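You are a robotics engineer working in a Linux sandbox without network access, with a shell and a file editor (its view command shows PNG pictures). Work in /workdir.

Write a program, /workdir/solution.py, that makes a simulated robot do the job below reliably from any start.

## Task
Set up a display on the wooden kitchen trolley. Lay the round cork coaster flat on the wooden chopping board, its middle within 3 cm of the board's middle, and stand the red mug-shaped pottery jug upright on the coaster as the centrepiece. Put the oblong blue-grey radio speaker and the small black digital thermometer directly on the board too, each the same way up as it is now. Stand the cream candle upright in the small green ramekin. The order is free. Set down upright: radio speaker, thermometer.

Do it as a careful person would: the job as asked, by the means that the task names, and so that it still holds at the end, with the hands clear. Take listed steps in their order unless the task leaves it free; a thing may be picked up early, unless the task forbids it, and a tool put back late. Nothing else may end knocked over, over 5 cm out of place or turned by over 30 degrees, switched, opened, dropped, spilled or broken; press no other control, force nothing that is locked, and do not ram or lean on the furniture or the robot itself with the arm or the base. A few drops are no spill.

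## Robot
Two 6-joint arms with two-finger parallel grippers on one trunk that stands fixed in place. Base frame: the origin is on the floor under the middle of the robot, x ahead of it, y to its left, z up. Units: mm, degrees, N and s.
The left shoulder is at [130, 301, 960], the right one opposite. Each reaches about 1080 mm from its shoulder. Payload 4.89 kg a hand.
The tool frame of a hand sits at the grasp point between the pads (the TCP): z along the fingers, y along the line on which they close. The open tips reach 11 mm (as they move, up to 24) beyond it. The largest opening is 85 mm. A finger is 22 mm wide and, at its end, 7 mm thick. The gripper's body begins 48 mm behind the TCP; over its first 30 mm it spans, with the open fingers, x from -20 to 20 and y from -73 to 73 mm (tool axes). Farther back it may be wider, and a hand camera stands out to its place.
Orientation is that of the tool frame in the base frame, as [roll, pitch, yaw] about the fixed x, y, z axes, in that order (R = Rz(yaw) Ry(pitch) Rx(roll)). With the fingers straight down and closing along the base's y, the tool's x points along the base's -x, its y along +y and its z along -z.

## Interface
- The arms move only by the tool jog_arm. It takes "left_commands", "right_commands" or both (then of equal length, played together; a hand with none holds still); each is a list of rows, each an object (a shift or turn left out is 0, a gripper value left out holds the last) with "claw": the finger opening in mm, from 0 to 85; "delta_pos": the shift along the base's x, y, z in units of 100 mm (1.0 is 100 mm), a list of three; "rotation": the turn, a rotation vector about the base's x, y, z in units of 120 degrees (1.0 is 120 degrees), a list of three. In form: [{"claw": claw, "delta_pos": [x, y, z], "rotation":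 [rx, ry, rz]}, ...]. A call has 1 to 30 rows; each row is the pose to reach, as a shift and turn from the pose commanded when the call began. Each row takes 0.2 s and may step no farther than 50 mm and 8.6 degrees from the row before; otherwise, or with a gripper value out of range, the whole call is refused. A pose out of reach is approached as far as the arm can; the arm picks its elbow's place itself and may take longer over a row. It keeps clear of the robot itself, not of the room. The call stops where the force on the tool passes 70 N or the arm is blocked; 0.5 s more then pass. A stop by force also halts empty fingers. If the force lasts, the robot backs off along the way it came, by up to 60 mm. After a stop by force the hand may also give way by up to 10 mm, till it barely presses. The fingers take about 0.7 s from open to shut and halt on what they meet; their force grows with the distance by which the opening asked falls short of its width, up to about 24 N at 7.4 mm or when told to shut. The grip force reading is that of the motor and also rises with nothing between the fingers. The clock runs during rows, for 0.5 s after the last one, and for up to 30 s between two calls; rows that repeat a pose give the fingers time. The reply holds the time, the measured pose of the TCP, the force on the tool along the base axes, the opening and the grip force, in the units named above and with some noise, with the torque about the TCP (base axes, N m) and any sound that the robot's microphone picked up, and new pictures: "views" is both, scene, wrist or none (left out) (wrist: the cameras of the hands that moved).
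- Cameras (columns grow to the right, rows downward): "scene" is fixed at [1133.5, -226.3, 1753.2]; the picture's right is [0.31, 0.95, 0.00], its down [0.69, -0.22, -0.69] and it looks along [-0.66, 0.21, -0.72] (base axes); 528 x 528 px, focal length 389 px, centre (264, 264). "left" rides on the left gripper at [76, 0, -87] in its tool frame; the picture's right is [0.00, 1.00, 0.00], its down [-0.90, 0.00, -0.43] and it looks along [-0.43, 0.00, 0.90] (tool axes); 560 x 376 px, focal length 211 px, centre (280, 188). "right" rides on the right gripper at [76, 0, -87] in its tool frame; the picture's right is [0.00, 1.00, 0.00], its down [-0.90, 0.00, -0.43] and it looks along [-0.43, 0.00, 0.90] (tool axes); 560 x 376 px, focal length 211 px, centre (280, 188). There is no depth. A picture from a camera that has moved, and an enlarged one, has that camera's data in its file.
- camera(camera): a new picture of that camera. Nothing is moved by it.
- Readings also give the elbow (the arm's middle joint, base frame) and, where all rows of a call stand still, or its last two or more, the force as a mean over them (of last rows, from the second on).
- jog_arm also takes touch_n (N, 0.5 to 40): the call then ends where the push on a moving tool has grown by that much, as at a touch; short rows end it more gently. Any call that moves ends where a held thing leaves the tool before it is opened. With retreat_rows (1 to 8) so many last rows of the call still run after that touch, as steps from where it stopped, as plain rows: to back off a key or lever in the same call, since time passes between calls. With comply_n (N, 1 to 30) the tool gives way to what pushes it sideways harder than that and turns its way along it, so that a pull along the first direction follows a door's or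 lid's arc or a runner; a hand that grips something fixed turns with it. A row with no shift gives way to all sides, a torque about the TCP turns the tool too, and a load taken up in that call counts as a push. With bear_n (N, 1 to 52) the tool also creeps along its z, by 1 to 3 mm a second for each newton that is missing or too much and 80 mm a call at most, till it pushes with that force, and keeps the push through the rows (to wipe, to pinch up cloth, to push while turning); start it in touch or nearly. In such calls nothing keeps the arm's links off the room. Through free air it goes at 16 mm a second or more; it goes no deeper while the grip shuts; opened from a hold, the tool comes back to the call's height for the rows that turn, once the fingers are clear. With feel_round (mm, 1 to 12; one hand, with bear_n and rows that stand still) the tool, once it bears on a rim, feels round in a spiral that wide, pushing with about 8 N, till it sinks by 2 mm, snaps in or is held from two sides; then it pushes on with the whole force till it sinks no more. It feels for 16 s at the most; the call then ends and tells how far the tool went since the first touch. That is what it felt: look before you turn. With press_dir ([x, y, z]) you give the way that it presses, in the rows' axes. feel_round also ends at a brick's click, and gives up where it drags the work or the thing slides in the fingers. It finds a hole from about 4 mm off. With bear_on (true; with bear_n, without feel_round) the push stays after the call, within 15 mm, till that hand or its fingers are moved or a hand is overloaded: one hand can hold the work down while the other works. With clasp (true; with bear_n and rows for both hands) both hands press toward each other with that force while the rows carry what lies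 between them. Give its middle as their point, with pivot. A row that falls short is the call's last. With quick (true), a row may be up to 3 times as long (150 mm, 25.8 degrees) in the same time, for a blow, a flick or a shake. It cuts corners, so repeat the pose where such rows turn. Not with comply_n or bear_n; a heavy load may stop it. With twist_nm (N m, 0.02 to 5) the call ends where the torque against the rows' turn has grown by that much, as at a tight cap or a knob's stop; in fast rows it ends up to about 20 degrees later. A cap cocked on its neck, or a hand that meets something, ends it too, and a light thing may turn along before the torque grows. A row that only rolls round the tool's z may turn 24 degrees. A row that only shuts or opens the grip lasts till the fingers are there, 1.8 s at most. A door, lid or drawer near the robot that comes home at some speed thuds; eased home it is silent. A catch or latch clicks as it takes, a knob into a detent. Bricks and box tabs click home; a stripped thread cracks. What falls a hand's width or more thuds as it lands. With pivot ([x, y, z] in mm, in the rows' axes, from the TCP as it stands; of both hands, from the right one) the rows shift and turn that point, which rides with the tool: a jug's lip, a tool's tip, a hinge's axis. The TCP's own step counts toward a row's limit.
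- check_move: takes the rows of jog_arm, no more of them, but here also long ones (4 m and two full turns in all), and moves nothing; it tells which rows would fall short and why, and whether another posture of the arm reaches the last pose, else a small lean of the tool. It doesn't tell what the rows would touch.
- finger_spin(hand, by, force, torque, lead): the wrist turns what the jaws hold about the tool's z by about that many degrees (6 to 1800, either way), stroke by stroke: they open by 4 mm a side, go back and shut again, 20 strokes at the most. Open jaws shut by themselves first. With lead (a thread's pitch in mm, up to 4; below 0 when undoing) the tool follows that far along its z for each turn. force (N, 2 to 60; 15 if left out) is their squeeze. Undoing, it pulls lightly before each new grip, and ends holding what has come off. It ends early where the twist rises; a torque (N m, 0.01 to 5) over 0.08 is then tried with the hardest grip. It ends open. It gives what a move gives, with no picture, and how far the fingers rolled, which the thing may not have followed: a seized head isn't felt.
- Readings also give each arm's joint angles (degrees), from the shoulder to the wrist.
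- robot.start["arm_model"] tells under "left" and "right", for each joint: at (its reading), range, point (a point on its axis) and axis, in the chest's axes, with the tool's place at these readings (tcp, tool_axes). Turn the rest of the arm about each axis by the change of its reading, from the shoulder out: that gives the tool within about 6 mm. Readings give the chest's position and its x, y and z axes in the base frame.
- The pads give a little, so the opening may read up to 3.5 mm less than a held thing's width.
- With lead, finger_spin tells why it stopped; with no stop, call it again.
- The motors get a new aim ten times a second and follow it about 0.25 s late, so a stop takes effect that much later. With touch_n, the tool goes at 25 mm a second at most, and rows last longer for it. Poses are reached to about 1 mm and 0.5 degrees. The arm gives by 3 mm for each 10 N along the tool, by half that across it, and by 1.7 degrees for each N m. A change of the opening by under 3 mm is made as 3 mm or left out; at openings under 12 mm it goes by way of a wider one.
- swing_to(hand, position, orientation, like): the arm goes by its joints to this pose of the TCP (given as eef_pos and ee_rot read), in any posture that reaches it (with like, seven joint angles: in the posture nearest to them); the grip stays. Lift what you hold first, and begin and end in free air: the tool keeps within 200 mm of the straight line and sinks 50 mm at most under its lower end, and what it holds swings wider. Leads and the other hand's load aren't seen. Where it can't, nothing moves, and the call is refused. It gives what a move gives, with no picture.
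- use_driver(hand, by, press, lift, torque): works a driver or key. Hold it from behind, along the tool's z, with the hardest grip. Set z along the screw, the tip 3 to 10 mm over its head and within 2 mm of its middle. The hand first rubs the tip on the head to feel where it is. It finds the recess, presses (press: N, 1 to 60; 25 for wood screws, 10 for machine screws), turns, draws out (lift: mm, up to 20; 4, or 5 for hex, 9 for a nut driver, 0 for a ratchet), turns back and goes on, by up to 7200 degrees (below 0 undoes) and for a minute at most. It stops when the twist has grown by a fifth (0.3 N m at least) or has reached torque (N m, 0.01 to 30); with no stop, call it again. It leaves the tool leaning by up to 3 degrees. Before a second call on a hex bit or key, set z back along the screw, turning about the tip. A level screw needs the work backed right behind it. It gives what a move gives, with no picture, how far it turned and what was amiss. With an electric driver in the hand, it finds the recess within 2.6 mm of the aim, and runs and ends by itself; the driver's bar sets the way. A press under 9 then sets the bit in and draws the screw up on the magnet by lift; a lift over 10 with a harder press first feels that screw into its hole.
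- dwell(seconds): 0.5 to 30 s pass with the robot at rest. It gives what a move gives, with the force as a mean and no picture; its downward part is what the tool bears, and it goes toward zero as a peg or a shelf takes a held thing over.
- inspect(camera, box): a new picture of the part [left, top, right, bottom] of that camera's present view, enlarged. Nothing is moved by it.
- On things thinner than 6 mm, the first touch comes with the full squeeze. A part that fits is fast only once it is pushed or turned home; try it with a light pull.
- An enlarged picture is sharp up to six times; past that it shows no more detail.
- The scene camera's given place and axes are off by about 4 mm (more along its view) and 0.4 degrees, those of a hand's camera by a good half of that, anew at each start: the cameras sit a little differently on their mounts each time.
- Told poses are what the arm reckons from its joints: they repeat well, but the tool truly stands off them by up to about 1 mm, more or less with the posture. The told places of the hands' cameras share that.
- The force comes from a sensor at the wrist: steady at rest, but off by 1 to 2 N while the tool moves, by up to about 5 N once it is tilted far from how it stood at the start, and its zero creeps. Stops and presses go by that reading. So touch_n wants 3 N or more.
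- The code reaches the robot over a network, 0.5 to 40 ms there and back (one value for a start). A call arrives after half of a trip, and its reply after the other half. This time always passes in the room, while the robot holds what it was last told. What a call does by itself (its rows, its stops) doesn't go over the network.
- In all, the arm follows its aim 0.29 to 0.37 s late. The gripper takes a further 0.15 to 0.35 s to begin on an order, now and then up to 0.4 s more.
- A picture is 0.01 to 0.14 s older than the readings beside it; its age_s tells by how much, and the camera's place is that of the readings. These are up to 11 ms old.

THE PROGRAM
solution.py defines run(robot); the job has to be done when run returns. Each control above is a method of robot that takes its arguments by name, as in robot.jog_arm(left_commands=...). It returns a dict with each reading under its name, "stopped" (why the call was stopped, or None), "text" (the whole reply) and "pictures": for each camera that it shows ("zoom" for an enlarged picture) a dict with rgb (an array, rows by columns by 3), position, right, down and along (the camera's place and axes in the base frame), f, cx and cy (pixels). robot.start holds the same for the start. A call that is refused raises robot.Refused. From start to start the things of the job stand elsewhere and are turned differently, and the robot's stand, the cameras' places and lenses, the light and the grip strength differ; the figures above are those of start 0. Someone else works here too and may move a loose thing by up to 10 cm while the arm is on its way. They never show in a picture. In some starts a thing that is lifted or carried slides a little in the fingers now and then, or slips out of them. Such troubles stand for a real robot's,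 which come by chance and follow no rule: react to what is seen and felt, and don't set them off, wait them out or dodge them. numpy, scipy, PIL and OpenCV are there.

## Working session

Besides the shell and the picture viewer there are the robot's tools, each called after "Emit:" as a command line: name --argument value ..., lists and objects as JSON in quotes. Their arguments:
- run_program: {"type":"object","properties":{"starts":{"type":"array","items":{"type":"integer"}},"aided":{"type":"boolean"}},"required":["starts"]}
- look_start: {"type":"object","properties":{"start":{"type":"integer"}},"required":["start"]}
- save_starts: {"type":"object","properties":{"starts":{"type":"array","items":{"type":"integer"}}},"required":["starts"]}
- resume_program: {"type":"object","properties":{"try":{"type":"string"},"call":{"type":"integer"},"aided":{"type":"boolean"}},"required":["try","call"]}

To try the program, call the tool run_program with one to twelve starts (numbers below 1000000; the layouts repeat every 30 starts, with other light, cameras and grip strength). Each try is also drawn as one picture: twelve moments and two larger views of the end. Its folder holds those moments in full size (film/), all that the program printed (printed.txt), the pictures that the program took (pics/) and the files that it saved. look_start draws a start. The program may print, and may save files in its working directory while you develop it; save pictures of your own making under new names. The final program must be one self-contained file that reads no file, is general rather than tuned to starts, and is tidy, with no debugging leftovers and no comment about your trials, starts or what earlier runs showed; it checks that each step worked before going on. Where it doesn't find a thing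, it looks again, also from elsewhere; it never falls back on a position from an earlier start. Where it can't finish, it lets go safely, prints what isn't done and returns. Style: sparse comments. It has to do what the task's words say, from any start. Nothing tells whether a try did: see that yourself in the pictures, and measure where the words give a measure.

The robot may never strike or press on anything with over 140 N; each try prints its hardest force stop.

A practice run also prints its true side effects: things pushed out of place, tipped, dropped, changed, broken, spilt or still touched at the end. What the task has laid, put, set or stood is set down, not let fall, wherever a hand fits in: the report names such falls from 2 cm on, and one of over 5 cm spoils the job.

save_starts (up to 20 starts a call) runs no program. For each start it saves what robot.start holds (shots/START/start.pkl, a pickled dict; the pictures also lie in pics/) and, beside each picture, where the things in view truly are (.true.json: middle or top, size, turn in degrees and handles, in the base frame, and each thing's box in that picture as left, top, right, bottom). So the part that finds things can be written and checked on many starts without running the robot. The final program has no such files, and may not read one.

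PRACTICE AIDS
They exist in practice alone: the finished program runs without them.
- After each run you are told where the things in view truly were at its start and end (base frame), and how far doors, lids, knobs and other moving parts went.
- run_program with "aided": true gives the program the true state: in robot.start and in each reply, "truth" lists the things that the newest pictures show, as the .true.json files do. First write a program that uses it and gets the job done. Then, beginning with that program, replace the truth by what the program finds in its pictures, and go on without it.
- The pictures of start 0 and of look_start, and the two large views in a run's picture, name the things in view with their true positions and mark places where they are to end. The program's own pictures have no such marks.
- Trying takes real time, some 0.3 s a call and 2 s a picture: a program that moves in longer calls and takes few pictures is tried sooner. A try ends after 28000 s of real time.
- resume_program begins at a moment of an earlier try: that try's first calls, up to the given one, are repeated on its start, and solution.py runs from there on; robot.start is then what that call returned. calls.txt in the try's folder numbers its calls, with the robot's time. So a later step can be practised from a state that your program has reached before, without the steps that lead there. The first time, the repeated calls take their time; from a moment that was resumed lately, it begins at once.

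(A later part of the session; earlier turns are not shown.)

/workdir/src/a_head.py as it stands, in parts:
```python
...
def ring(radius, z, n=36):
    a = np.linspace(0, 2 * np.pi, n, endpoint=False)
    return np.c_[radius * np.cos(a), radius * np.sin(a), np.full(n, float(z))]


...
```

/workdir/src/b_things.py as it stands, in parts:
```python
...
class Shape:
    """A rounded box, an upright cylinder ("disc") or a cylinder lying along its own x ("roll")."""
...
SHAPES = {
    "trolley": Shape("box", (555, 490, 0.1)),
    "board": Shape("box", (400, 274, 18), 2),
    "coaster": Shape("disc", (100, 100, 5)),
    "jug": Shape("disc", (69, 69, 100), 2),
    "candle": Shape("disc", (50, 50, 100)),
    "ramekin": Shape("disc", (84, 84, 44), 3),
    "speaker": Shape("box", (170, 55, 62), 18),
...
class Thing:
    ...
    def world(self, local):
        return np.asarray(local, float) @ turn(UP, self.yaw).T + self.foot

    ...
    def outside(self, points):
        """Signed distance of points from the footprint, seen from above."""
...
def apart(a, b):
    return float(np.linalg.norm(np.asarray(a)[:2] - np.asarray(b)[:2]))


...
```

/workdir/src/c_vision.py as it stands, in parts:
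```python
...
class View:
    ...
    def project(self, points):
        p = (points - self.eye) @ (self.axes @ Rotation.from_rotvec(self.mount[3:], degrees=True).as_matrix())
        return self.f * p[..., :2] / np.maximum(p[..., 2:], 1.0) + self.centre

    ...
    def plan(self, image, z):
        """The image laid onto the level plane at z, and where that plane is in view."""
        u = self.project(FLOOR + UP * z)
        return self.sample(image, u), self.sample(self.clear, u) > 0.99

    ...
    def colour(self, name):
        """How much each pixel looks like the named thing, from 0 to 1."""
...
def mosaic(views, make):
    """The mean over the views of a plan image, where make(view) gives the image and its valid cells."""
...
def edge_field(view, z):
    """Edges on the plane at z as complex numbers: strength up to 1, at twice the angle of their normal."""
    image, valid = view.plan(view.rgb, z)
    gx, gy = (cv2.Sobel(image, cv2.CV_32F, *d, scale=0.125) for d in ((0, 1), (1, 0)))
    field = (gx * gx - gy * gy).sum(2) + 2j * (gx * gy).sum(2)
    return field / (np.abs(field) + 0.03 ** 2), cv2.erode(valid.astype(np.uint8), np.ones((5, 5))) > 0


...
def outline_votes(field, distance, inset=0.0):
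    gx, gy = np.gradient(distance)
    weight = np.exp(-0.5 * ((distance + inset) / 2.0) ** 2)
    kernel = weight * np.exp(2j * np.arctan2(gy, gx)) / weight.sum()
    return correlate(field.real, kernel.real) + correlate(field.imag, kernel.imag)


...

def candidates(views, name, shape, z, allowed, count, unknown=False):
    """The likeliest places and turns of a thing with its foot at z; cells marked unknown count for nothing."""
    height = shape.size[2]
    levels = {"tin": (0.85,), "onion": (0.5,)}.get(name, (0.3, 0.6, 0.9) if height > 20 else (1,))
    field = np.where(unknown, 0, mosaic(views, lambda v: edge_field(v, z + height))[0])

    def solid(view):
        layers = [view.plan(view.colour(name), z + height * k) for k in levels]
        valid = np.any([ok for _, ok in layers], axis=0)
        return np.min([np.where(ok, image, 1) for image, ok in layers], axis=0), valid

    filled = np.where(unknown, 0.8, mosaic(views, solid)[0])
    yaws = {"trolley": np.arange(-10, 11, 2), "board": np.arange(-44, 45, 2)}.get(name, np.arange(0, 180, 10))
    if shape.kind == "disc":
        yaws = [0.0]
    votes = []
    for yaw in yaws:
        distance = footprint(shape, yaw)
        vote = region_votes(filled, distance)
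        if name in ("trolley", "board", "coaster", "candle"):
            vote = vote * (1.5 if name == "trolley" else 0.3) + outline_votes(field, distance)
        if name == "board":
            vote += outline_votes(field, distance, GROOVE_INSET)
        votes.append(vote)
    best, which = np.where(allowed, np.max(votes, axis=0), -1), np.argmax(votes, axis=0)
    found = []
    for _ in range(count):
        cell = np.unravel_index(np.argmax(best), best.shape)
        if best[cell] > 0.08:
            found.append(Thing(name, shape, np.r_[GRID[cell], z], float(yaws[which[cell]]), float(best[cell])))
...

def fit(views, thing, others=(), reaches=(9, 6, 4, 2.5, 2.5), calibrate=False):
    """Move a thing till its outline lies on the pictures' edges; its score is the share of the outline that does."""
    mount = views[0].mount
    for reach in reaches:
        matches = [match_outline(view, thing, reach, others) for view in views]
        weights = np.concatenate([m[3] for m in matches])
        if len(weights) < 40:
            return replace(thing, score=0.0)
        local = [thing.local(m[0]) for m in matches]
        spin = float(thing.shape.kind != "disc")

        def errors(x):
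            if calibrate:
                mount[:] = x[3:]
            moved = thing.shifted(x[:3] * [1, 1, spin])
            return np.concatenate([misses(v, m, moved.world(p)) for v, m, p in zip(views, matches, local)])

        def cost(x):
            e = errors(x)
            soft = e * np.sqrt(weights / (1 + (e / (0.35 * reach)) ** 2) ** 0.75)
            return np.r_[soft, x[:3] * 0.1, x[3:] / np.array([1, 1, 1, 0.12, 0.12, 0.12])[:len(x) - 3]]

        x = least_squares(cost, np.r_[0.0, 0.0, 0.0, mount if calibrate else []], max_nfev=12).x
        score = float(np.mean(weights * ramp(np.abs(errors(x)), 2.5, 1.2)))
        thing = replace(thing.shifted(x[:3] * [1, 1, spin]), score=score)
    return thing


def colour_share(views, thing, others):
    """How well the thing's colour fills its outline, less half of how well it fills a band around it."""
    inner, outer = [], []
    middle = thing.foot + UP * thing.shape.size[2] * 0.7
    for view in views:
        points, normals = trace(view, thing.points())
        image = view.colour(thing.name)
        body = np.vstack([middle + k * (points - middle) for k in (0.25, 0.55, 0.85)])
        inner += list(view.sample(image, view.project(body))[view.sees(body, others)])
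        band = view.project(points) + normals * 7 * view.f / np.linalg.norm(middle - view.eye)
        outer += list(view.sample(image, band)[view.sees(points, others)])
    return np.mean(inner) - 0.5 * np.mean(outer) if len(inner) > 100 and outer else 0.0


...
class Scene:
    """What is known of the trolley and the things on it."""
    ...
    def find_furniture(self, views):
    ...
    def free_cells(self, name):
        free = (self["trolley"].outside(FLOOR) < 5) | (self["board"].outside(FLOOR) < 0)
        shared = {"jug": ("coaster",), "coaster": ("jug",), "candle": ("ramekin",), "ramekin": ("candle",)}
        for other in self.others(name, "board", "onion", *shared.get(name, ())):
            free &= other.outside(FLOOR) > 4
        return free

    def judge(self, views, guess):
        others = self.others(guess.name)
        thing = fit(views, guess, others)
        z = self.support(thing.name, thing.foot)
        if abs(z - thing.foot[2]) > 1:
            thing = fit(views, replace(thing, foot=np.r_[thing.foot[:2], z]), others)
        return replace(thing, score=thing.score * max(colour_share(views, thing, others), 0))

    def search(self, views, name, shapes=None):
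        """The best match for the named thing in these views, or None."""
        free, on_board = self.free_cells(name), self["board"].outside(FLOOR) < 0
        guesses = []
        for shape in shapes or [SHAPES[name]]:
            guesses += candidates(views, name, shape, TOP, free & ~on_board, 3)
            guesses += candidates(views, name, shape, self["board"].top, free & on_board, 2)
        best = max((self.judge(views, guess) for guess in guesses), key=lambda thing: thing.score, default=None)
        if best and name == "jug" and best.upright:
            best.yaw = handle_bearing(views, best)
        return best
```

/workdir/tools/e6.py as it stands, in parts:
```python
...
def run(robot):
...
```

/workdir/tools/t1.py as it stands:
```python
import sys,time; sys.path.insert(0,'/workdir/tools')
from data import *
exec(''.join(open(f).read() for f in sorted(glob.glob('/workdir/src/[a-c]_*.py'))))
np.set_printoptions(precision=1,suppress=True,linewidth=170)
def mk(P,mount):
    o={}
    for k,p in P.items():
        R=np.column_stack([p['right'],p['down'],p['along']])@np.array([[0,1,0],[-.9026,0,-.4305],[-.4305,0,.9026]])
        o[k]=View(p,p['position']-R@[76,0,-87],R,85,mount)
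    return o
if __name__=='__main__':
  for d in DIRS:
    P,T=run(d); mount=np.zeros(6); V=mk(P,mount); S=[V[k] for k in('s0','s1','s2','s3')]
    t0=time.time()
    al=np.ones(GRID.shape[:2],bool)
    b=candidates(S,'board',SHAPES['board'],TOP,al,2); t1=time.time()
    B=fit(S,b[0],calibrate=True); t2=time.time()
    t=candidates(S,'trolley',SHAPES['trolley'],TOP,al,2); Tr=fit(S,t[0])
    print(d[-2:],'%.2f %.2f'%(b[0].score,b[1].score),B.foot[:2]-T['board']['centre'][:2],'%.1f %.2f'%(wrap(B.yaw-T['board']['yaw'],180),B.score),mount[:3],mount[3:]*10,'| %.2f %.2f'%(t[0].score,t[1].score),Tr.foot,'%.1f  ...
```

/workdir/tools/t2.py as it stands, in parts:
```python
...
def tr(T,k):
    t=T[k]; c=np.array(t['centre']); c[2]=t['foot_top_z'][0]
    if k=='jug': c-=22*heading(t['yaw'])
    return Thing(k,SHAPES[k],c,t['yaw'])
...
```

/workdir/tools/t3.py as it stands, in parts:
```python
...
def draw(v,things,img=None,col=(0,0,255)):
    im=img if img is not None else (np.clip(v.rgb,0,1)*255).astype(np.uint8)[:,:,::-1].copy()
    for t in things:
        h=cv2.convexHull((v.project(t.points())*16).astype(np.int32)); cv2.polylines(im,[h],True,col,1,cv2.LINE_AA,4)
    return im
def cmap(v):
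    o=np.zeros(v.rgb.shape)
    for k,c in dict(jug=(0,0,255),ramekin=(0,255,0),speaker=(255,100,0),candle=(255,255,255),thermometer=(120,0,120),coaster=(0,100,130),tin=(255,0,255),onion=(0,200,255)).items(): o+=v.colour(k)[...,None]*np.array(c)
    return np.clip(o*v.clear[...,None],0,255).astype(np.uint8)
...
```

```bash
cd /workdir; cat > tools/t4.py <<'E'
import sys; sys.path.insert(0,'/workdir/tools')
from t3 import *
ims=[]
for d in DIRS:
    P,T=run(d); mount=np.zeros(6); V=mk(P,mount); S=[V[k] for k in('s0','s1','s2','s3')]
    B=fit(S,tr(T,'board'),calibrate=True); m=mount.copy()
    print(d[-2:],B.foot[:2]-T['board']['centre'][:2],end=' ')
    for mm in (m,0*m):
      mount[:]=mm
      for k in ('jug','speaker','candle','thermometer','coaster'):
        g=tr(T,k); f=fit([V[k]],g,[tr(T,n) for n in T if n!=k]); print('%4.1f,%4.1f'%tuple((f.foot-g.foot)[:2]),end='|')
      print('   ',end='')
    print()
E
python3 tools/t4.py
```

```text
31 [-1.5  2.3] -0.5, 1.6|-2.2, 0.7|-2.7, 2.9|-2.8, 1.5|-1.5, 1.7|   -1.6, 1.7|-4.2, 2.4|-2.0, 4.3|-3.4, 3.2|-2.7, 3.0|   
32 [0.1 2.6]  1.7, 2.9| 0.7, 3.2| 0.3, 2.4|-0.5, 3.1| 1.0, 0.6|    3.1, 4.4| 1.8, 4.7| 1.4, 4.1|-0.6, 5.2| 3.0, 0.7|   
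33 [ 2.3 -1.7]  2.1,-1.6| 2.4,-1.6| 1.6,-2.3| 1.5,-1.8| 1.3,-0.5|    1.3, 0.1| 1.0,-1.0| 1.9,-0.6| 1.6, 0.0| 1.9, 1.1|   
34 [ 2.6 -0.3]  2.7,-0.6| 3.3,-0.7| 1.7,-0.7| 2.6, 0.1| 2.2,-0.0|    1.9,-1.7| 3.3,-2.0| 2.5,-1.9| 3.0,-1.2| 2.6,-1.5|   
39 [0.8 0.4]  2.1, 0.7| 1.3,-0.1|-1.0, 0.9| 1.1, 0.3| 0.3, 2.5|   -0.2, 1.2|-1.4, 3.1|-0.9, 4.3|-2.0,-1.0| 3.5, 3.2|   
43 [-1.6  0.9] -0.9, 1.3|-1.2, 0.7|-1.9, 2.2|-2.1, 1.3|-1.8, 2.0|    2.2,-0.2| 3.4, 1.6|-0.1,-0.5|-2.7, 5.6|-0.4,-1.9|   
46 [-1.8 -1. ] -0.9,-0.2|-0.9,-0.6|-1.9,-0.7|-0.9,-1.0|-1.9,-0.9|    0.0, 1.9| 1.7,-0.9|-1.0,-1.9| 1.1,-1.8|-2.3,-2.8|   
49 [ 1.  -0.4]  1.5,-0.2| 1.2,-1.2|-0.7,-1.2| 1.2, 0.2| 1.4, 0.9|   -3.9, 0.3|-2.8,-3.8|-2.3,-5.0|-2.5, 3.4|-1.3, 3.9|   
52 [-0.2 -1.6]  1.1,-1.1| 0.9,-1.6|-1.2,-1.6| 0.1,-1.2|-0.5,-1.2|    0.6,-1.0|-0.2,-2.1|-1.8,-2.1|-0.6,-1.9|-0.8,-1.0|   
54 [0.9 0.3]  2.8, 1.3| 2.5, 0.9| 0.1, 1.3| 1.5, 1.1| 1.7, 1.6|    3.8, 1.6| 3.9, 1.8| 0.5, 1.7| 2.3, 2.2| 2.8, 1.0|   
55 [-0.6  0.4] -0.8, 1.2|-1.6, 1.5|-2.7, 1.2|-2.1, 0.9|-1.0, 0.7|    0.4, 2.2| 0.4, 0.7|-2.3,-0.1|-1.3, 0.3|-1.4,-1.3|   
56 [-1.1 -1.1] -0.0,-0.7|-0.6,-1.3|-2.9,-1.6|-1.0,-1.3|-0.8,-0.4|   -1.4, 0.3| 1.4,-1.7|-2.9,-3.5|-0.7,-2.1| 0.5,-1.3|   
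```

```bash
cd /workdir
cat > tools/t4.py <<'E'
import sys; sys.path.insert(0,'/workdir/tools')
from t3 import *
rows=[]
for d in DIRS:
    P,T=run(d); mount=np.zeros(6); V=mk(P,mount); S=[V[k] for k in('s0','s1','s2','s3')]
    W=Scene(); W.find_furniture(S)
    for k in ('jug','ramekin','speaker','candle','thermometer'):
        f=W.search(S,k); g=tr(T,k)
        if apart(f.foot,g.foot)>(15 if k=='ramekin' else 8):
            j=W.judge(S,g); print(d[-2:],k,f.foot,f.score,'true start ->',j.foot-g.foot,j.score,[c.foot[:2]-g.foot[:2] for c in candidates(S,k,SHAPES[k],TOP,W.free_cells(k),3)])
            r=[]
            for v in S:
                im=draw(v,[f],draw(v,[g],col=(0,255,0))); u=v.project(f.foot+UP*40)
                r.append(cv2.resize(cv2.getRectSubPix(im,(130,130),tuple(map(float,u))),(260,260)))
            rows.append(np.hstack(r))
        W.things[k]=f
cv2.imwrite('out/a.png',np.vstack(rows[:5]))
E
python3 tools/t4.py
```

```text
32 ramekin [588.8 508.4 900. ] 0.421894 true start -> [0.4 1.1 0. ] 0.63724416 [array([2., 8.]), array([18., 20.]), array([-10.,  24.])]
32 thermometer [814.1  67.8 900. ] 0.38046303 true start -> [-1.7  3.1  0. ] 0.44421026 [array([ 533., -237.]), array([-17.,   3.]), array([  25., -221.])]
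34 speaker [491.9 565.8 900. ] 0.35777384 true start -> [ 1.7 -1.4  0. ] 0.49221605 [array([ 4., 15.]), array([-12.,   3.]), array([24., 15.])]
46 jug [861.1 298.  900. ] 0.32365006 true start -> [-1.1  0.5  0. ] 0.65597194 [array([50., -1.]), array([26.,  1.]), array([-502.,  287.])]
49 speaker [479.9 493.7 900. ] 0.44774535 true start -> [ 0.4 -1.2  0. ] 0.54932404 [array([0., 9.]), array([18., -1.]), array([-16.,  -3.])]
55 ramekin [641.4 505.4 900. ] 0.41933626 true start -> [-0.3 -0.9  0. ] 0.60611737 [array([0., 6.]), array([12., 22.]), array([20.,  2.])]
```

View /workdir/out/a.png

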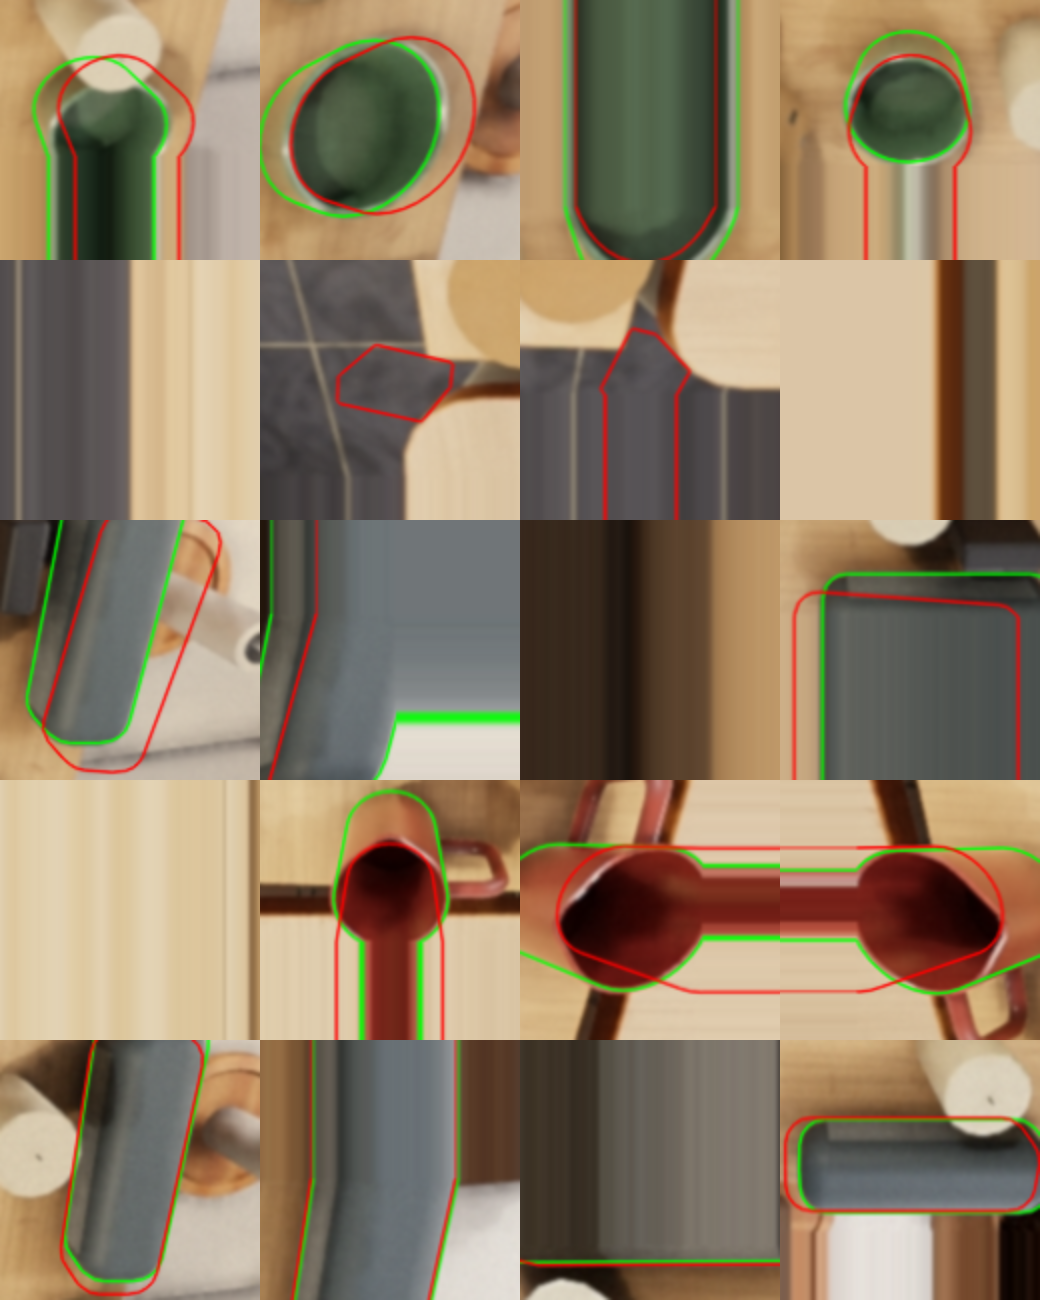

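```bash
cd /workdir; python3 - <<'E'
s=open('src/c_vision.py').read()
s=s.replace('''    levels = {"tin": (0.85,), "onion": (0.5,)}.get(name, (0.3, 0.6, 0.9) if height > 20 else (1,))
''','')
s=s.replace('''        layers = [view.plan(view.colour(name), z + height * k) for k in levels]
        valid = np.any([ok for _, ok in layers], axis=0)
        return np.min([np.where(ok, image, 1) for image, ok in layers], axis=0), valid
''','''        images, valid = zip(*(view.plan(view.colour(name), z + height * k) for k in levels(name, shape)))
        return np.min(images, axis=0), np.all(valid, axis=0)
''')
s=s.replace('''def candidates(''','''def levels(name, shape):
    """At which shares of its height a thing shows its colour; glazed walls mirror the wood."""
    if shape.kind == "roll":
        return (0.5,)
    return {"tin": (0.85,), "onion": (0.5,), "speaker": (0.5, 0.8), "thermometer": (0.1, 0.5, 0.95),
            "candle": (0.6, 1.0)}.get(name, (1.0,))


def candidates(''')
s=s.replace('''        if name in ("trolley", "board", "coaster", "candle"):
            vote = vote * (1.5 if name == "trolley" else 0.3) + outline_votes(field, distance)
''','''        if shape == SHAPES[name] and name not in ("tin", "onion"):
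            weight = {"board": 0.3, "coaster": 0.3, "candle": 0.5}.get(name, 1.5)
            vote = vote * weight + outline_votes(field, distance)
''')
s=s.replace('''    field = np.where(unknown, 0, mosaic(views, lambda v: edge_field(v, z + height))[0])
''','''    field = np.where(unknown, 0, mosaic(views, lambda v: edge_field(v, z + height - shape.rounding))[0])
''')
s=s.replace('''        body = np.vstack([middle + k * (points - middle) for k in (0.25, 0.55, 0.85)])
''','''        body = np.vstack([middle + k * (points - middle) for k in (0.3, 0.85)] + [core])
''')
s=s.replace('''    middle = thing.foot + UP * thing.shape.size[2] * 0.7
''','''    middle = thing.foot + UP * thing.shape.size[2] * 0.7
    core = thing.world(ring(0.35, levels(thing.name, thing.shape)[0], 120) * thing.shape.size)
''')
s=s.replace("if len(inner) > 100 and outer","if len(outer) >= 40 and inner")
s=s.replace('''def fit(views, thing, others=(), reaches=(9, 6, 4, 2.5, 2.5), calibrate=False):''','''def fit(views, thing, others=(), reaches=(12, 9, 6, 4, 2.5, 2.5), calibrate=False):''')
s=s.replace('''(self["trolley"].outside(FLOOR) < 5)''','''(self["trolley"].outside(FLOOR) < 0)''')
s=s.replace('''        guesses = []
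        for shape in shapes''','''        guesses = [self[name]] if name in self.things else []
        for shape in shapes''')
s=s.replace('''        return replace(thing, score=thing.score * max(colour_share(views, thing, others), 0))''','''        borne = min(self[base].outside(thing.foot) for base in ("trolley", "board")) < 2
        return replace(thing, score=thing.score * max(colour_share(views, thing, others), 0) * borne)''')
open('src/c_vision.py','w').write(s)
s=open('src/b_things.py').read()
s=s.replace('"ramekin": Shape("disc", (84, 84, 44), 3)','"ramekin": Shape("disc", (85, 85, 44), 4)')
open('src/b_things.py','w').write(s)
E
sed -i 's/c-=22\*heading/c-=21*heading/' tools/t2.py; python3 tools/t2.py | tail -14
```

```text
('jug', 'S') mean [0.91 0.54 3.  ] max [3.67 3.18 6.  ] score [0.7  0.7  0.74] t 0.9
('ramekin', 'S') mean [-0.54 -1.61  0.  ] max [5.49 4.01 0.  ] score [0.53 0.62 0.67] t 1.0
('speaker', 'S') mean [-0.71 -0.63 -0.03] max [2.86 3.03 0.75] score [0.45 0.51 0.61] t 1.8
('candle', 'S') mean [-0.17  0.16  0.  ] max [2.39 2.54 0.  ] score [0.36 0.42 0.57] t 1.1
('thermometer', 'S') mean [-0.35  0.47  0.22] max [3.52 3.12 1.32] score [0.37 0.44 0.62] t 2.0
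('coaster', 'S') mean [0.01 0.46 0.  ] max [2.53 3.05 0.  ] score [0.78 0.79 0.85] t 1.0
('tin', 'S') mean [-4.5  0.5  0. ] max [8. 5. 0.] score [0.39 0.41 0.44] t 0.0
('onion', 'S') mean [-0.17 -3.17  0.  ] max [3. 5. 0.] score [0.77 0.8  0.82] t 0.0
('jug', 'C') mean [ 0.9  -0.61  2.75] max [2.81 2.54 3.  ] score [0.7  0.71 0.73] t 0.5
('ramekin', 'C') mean [0.19 1.77 0.  ] max [3.74 5.12 0.  ] score [0.65 0.65 0.75] t 0.6
('speaker', 'C') mean [ 0.55 -0.   -0.09] max [4.21 3.16 0.8 ] score [0.84 0.86 0.9 ] t 1.1
('candle', 'C') mean [-0.95  0.25  0.  ] max [2.85 2.83 0.  ] score [0.71 0.72 0.79] t 0.5
('thermometer', 'C') mean [-0.13  0.28 -0.09] max [2.79 3.14 0.52] score [0.69 0.85 0.92] t 1.3
('coaster', 'C') mean [0.05 0.58 0.  ] max [2.2  2.57 0.  ] score [0.71 0.73 0.86] t 0.5
```

```bash
cd /workdir; ls; ls src tools runs | head -100; cat src/a_head.py src/b_things.py
```

```text
out
pics
runs
shots
solution.py
src
start0
tools
runs:
003_start6
004_start6
005_start6
006_start6
007_start15
008_start31
008_start32
008_start33
008_start34
008_start39
008_start43
008_start46
008_start49
008_start52
008_start54
008_start55
008_start56

src:
a_head.py
b_things.py
c_vision.py

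tools:
base.py
data.py
e1.py
e2.py
e3.py
e4.py
e5.py
e6.py
pio.py
sheet.py
t1.py
t2.py
t3.py
t4.py
tile.py
"""Set up a display on the kitchen trolley: coaster, jug, speaker and thermometer on the board, candle in the ramekin.

The left hand looks, drags and carries from above. The coaster is wider than the jaws, so it is dragged over the
trolley's front edge, where the right hand takes it by its faces. Units: mm, degrees, N.
"""
from dataclasses import dataclass, replace

import cv2
import numpy as np
from scipy.optimize import least_squares
from scipy.spatial.transform import Rotation

UP = np.array([0.0, 0.0, 1.0])
TOP = 900.0
GROOVE_INSET = 20.0
RAMEKIN_FLOOR = 6.0
WOOD = np.array([215.0, 188.0, 145.0]) / 255
CELL = 2.0
GRID = np.stack(np.meshgrid(np.arange(160, 1000, CELL), np.arange(-100, 720, CELL), indexing="ij"), -1)
FLOOR = np.dstack([GRID, np.zeros(GRID.shape[:2])])


def heading(angle):
    return np.array([np.cos(np.radians(angle)), np.sin(np.radians(angle)), 0.0])


def bearing(v):
    return float(np.degrees(np.arctan2(v[1], v[0])))


def wrap(angle, period=360.0):
    return (angle + period / 2) % period - period / 2


def turn(axis, angle):
    return Rotation.from_rotvec(np.asarray(axis, float) * angle, degrees=True).as_matrix()


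def ring(radius, z, n=36):
    a = np.linspace(0, 2 * np.pi, n, endpoint=False)
    return np.c_[radius * np.cos(a), radius * np.sin(a), np.full(n, float(z))]


def ramp(x, zero, one):
    return np.clip((x - zero) / (one - zero), 0, 1)


# ---------------------------------------------------------------- things

@dataclass(frozen=True)
class Shape:
    """A rounded box, an upright cylinder ("disc") or a cylinder lying along its own x ("roll")."""
    kind: str
    size: tuple
    rounding: float = 0.0

    def points(self):
        x, y, z = self.size
        if self.kind == "disc":
            return np.vstack([ring(x / 2 - self.rounding, 0), ring(x / 2, z)])
        if self.kind == "roll":
            return np.vstack([ring(y / 2, end * x / 2)[:, [2, 0, 1]] for end in (-1, 1)]) + UP * z / 2
        r = self.rounding
        ball = np.vstack([ring(np.cos(a), np.sin(a), 16) for a in np.radians(np.arange(-90, 91, 22.5))])
        core = np.array([[i, j, k] for i in (-1, 1) for j in (-1, 1) for k in (-1, 1)]) * (np.array(self.size) / 2 - r)
        return np.vstack([c + r * ball[(ball * c >= -1e-6).all(1)] for c in core]) + UP * z / 2


SHAPES = {
    "trolley": Shape("box", (555, 490, 0.1)),
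    "board": Shape("box", (400, 274, 18), 2),
    "coaster": Shape("disc", (100, 100, 5)),
    "jug": Shape("disc", (69, 69, 100), 2),
    "candle": Shape("disc", (50, 50, 100)),
    "ramekin": Shape("disc", (85, 85, 44), 4),
    "speaker": Shape("box", (170, 55, 62), 18),
    "thermometer": Shape("box", (56, 22, 55), 3),
    "tin": Shape("disc", (84, 84, 146)),
    "onion": Shape("disc", (62, 62, 62)),
}
POINTS = {}
HANDLE = np.array([[r, 0, z] for r, z in ((44, 90), (52, 90), (60, 90), (68, 86), (70, 72), (70, 58), (68, 44),
                                          (60, 34), (50, 32))], float)


@dataclass
class Thing:
    name: str
    shape: Shape
    foot: np.ndarray
    yaw: float = 0.0
    score: float = 0.0

    @property
    def top(self):
        return self.foot[2] + self.shape.size[2]

    @property
    def upright(self):
        return self.shape == SHAPES[self.name]

    def world(self, local):
        return np.asarray(local, float) @ turn(UP, self.yaw).T + self.foot

    def local(self, points):
        return (points - self.foot) @ turn(UP, self.yaw)

    def points(self):
        if self.shape not in POINTS:
            POINTS[self.shape] = self.shape.points()
        return self.world(POINTS[self.shape])

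    def outside(self, points):
        """Signed distance of points from the footprint, seen from above."""
        p = self.local(points)[..., :2]
        half = np.array(self.shape.size[:2]) / 2
        if self.shape.kind == "disc":
            return np.linalg.norm(p, axis=-1) - half[0]
        q = np.abs(p) - half
        return np.linalg.norm(np.maximum(q, 0), axis=-1) + np.minimum(q.max(-1), 0)

    def distance(self, points):
        """Signed distance of points from the column under the thing's top."""
        side, above = self.outside(points), points[..., 2] - self.top
        return np.hypot(np.maximum(side, 0), np.maximum(above, 0)) + np.minimum(np.maximum(side, above), 0)

    def parts(self):
        if self.name != "jug" or not self.upright:
            return [self]
        return [self, Thing("handle", Shape("box", (46, 12, 96)), self.world([53, 0, 0]), self.yaw)]

    def shifted(self, step):
        return replace(self, foot=self.foot + [step[0], step[1], 0], yaw=self.yaw + step[2])


def apart(a, b):
    return float(np.linalg.norm(np.asarray(a)[:2] - np.asarray(b)[:2]))


def tip_reach(gap):
    """How far the fingertips stand beyond the TCP at this opening."""
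    return float(np.sqrt(57.5 ** 2 - (gap / 2 - 5.6) ** 2)) - 33.0


def hand_boxes(gap):
    """The hand as boxes (low corner, high corner) in the tool frame."""
    g, t = gap / 2, tip_reach(gap)
    finger = [((-11, g, t - 7), (11, g + 8, t)), ((-11, g, t - 38), (11, g + 14, t - 7)),
              ((-16, g, t - 54), (16, g + 30, t - 36)), ((-20, 10, -95), (20, 62 + gap / 8, t - 62))]
    mirrored = [((a[0], -b[1], a[2]), (b[0], -a[1], b[2])) for a, b in finger]
    body = [((-38, -40, -150), (38, 40, -62)), ((-58, -17, -108), (-36, 17, -58)), ((60, -22, -112), (94, 22, -76))]
    return finger + mirrored + body


def box_points(low, high, step):
    axes = [np.linspace(a, b, max(2, int(np.ceil((b - a) / step)) + 1)) for a, b in zip(low, high)]
    return np.stack(np.meshgrid(*axes), -1).reshape(-1, 3)
```

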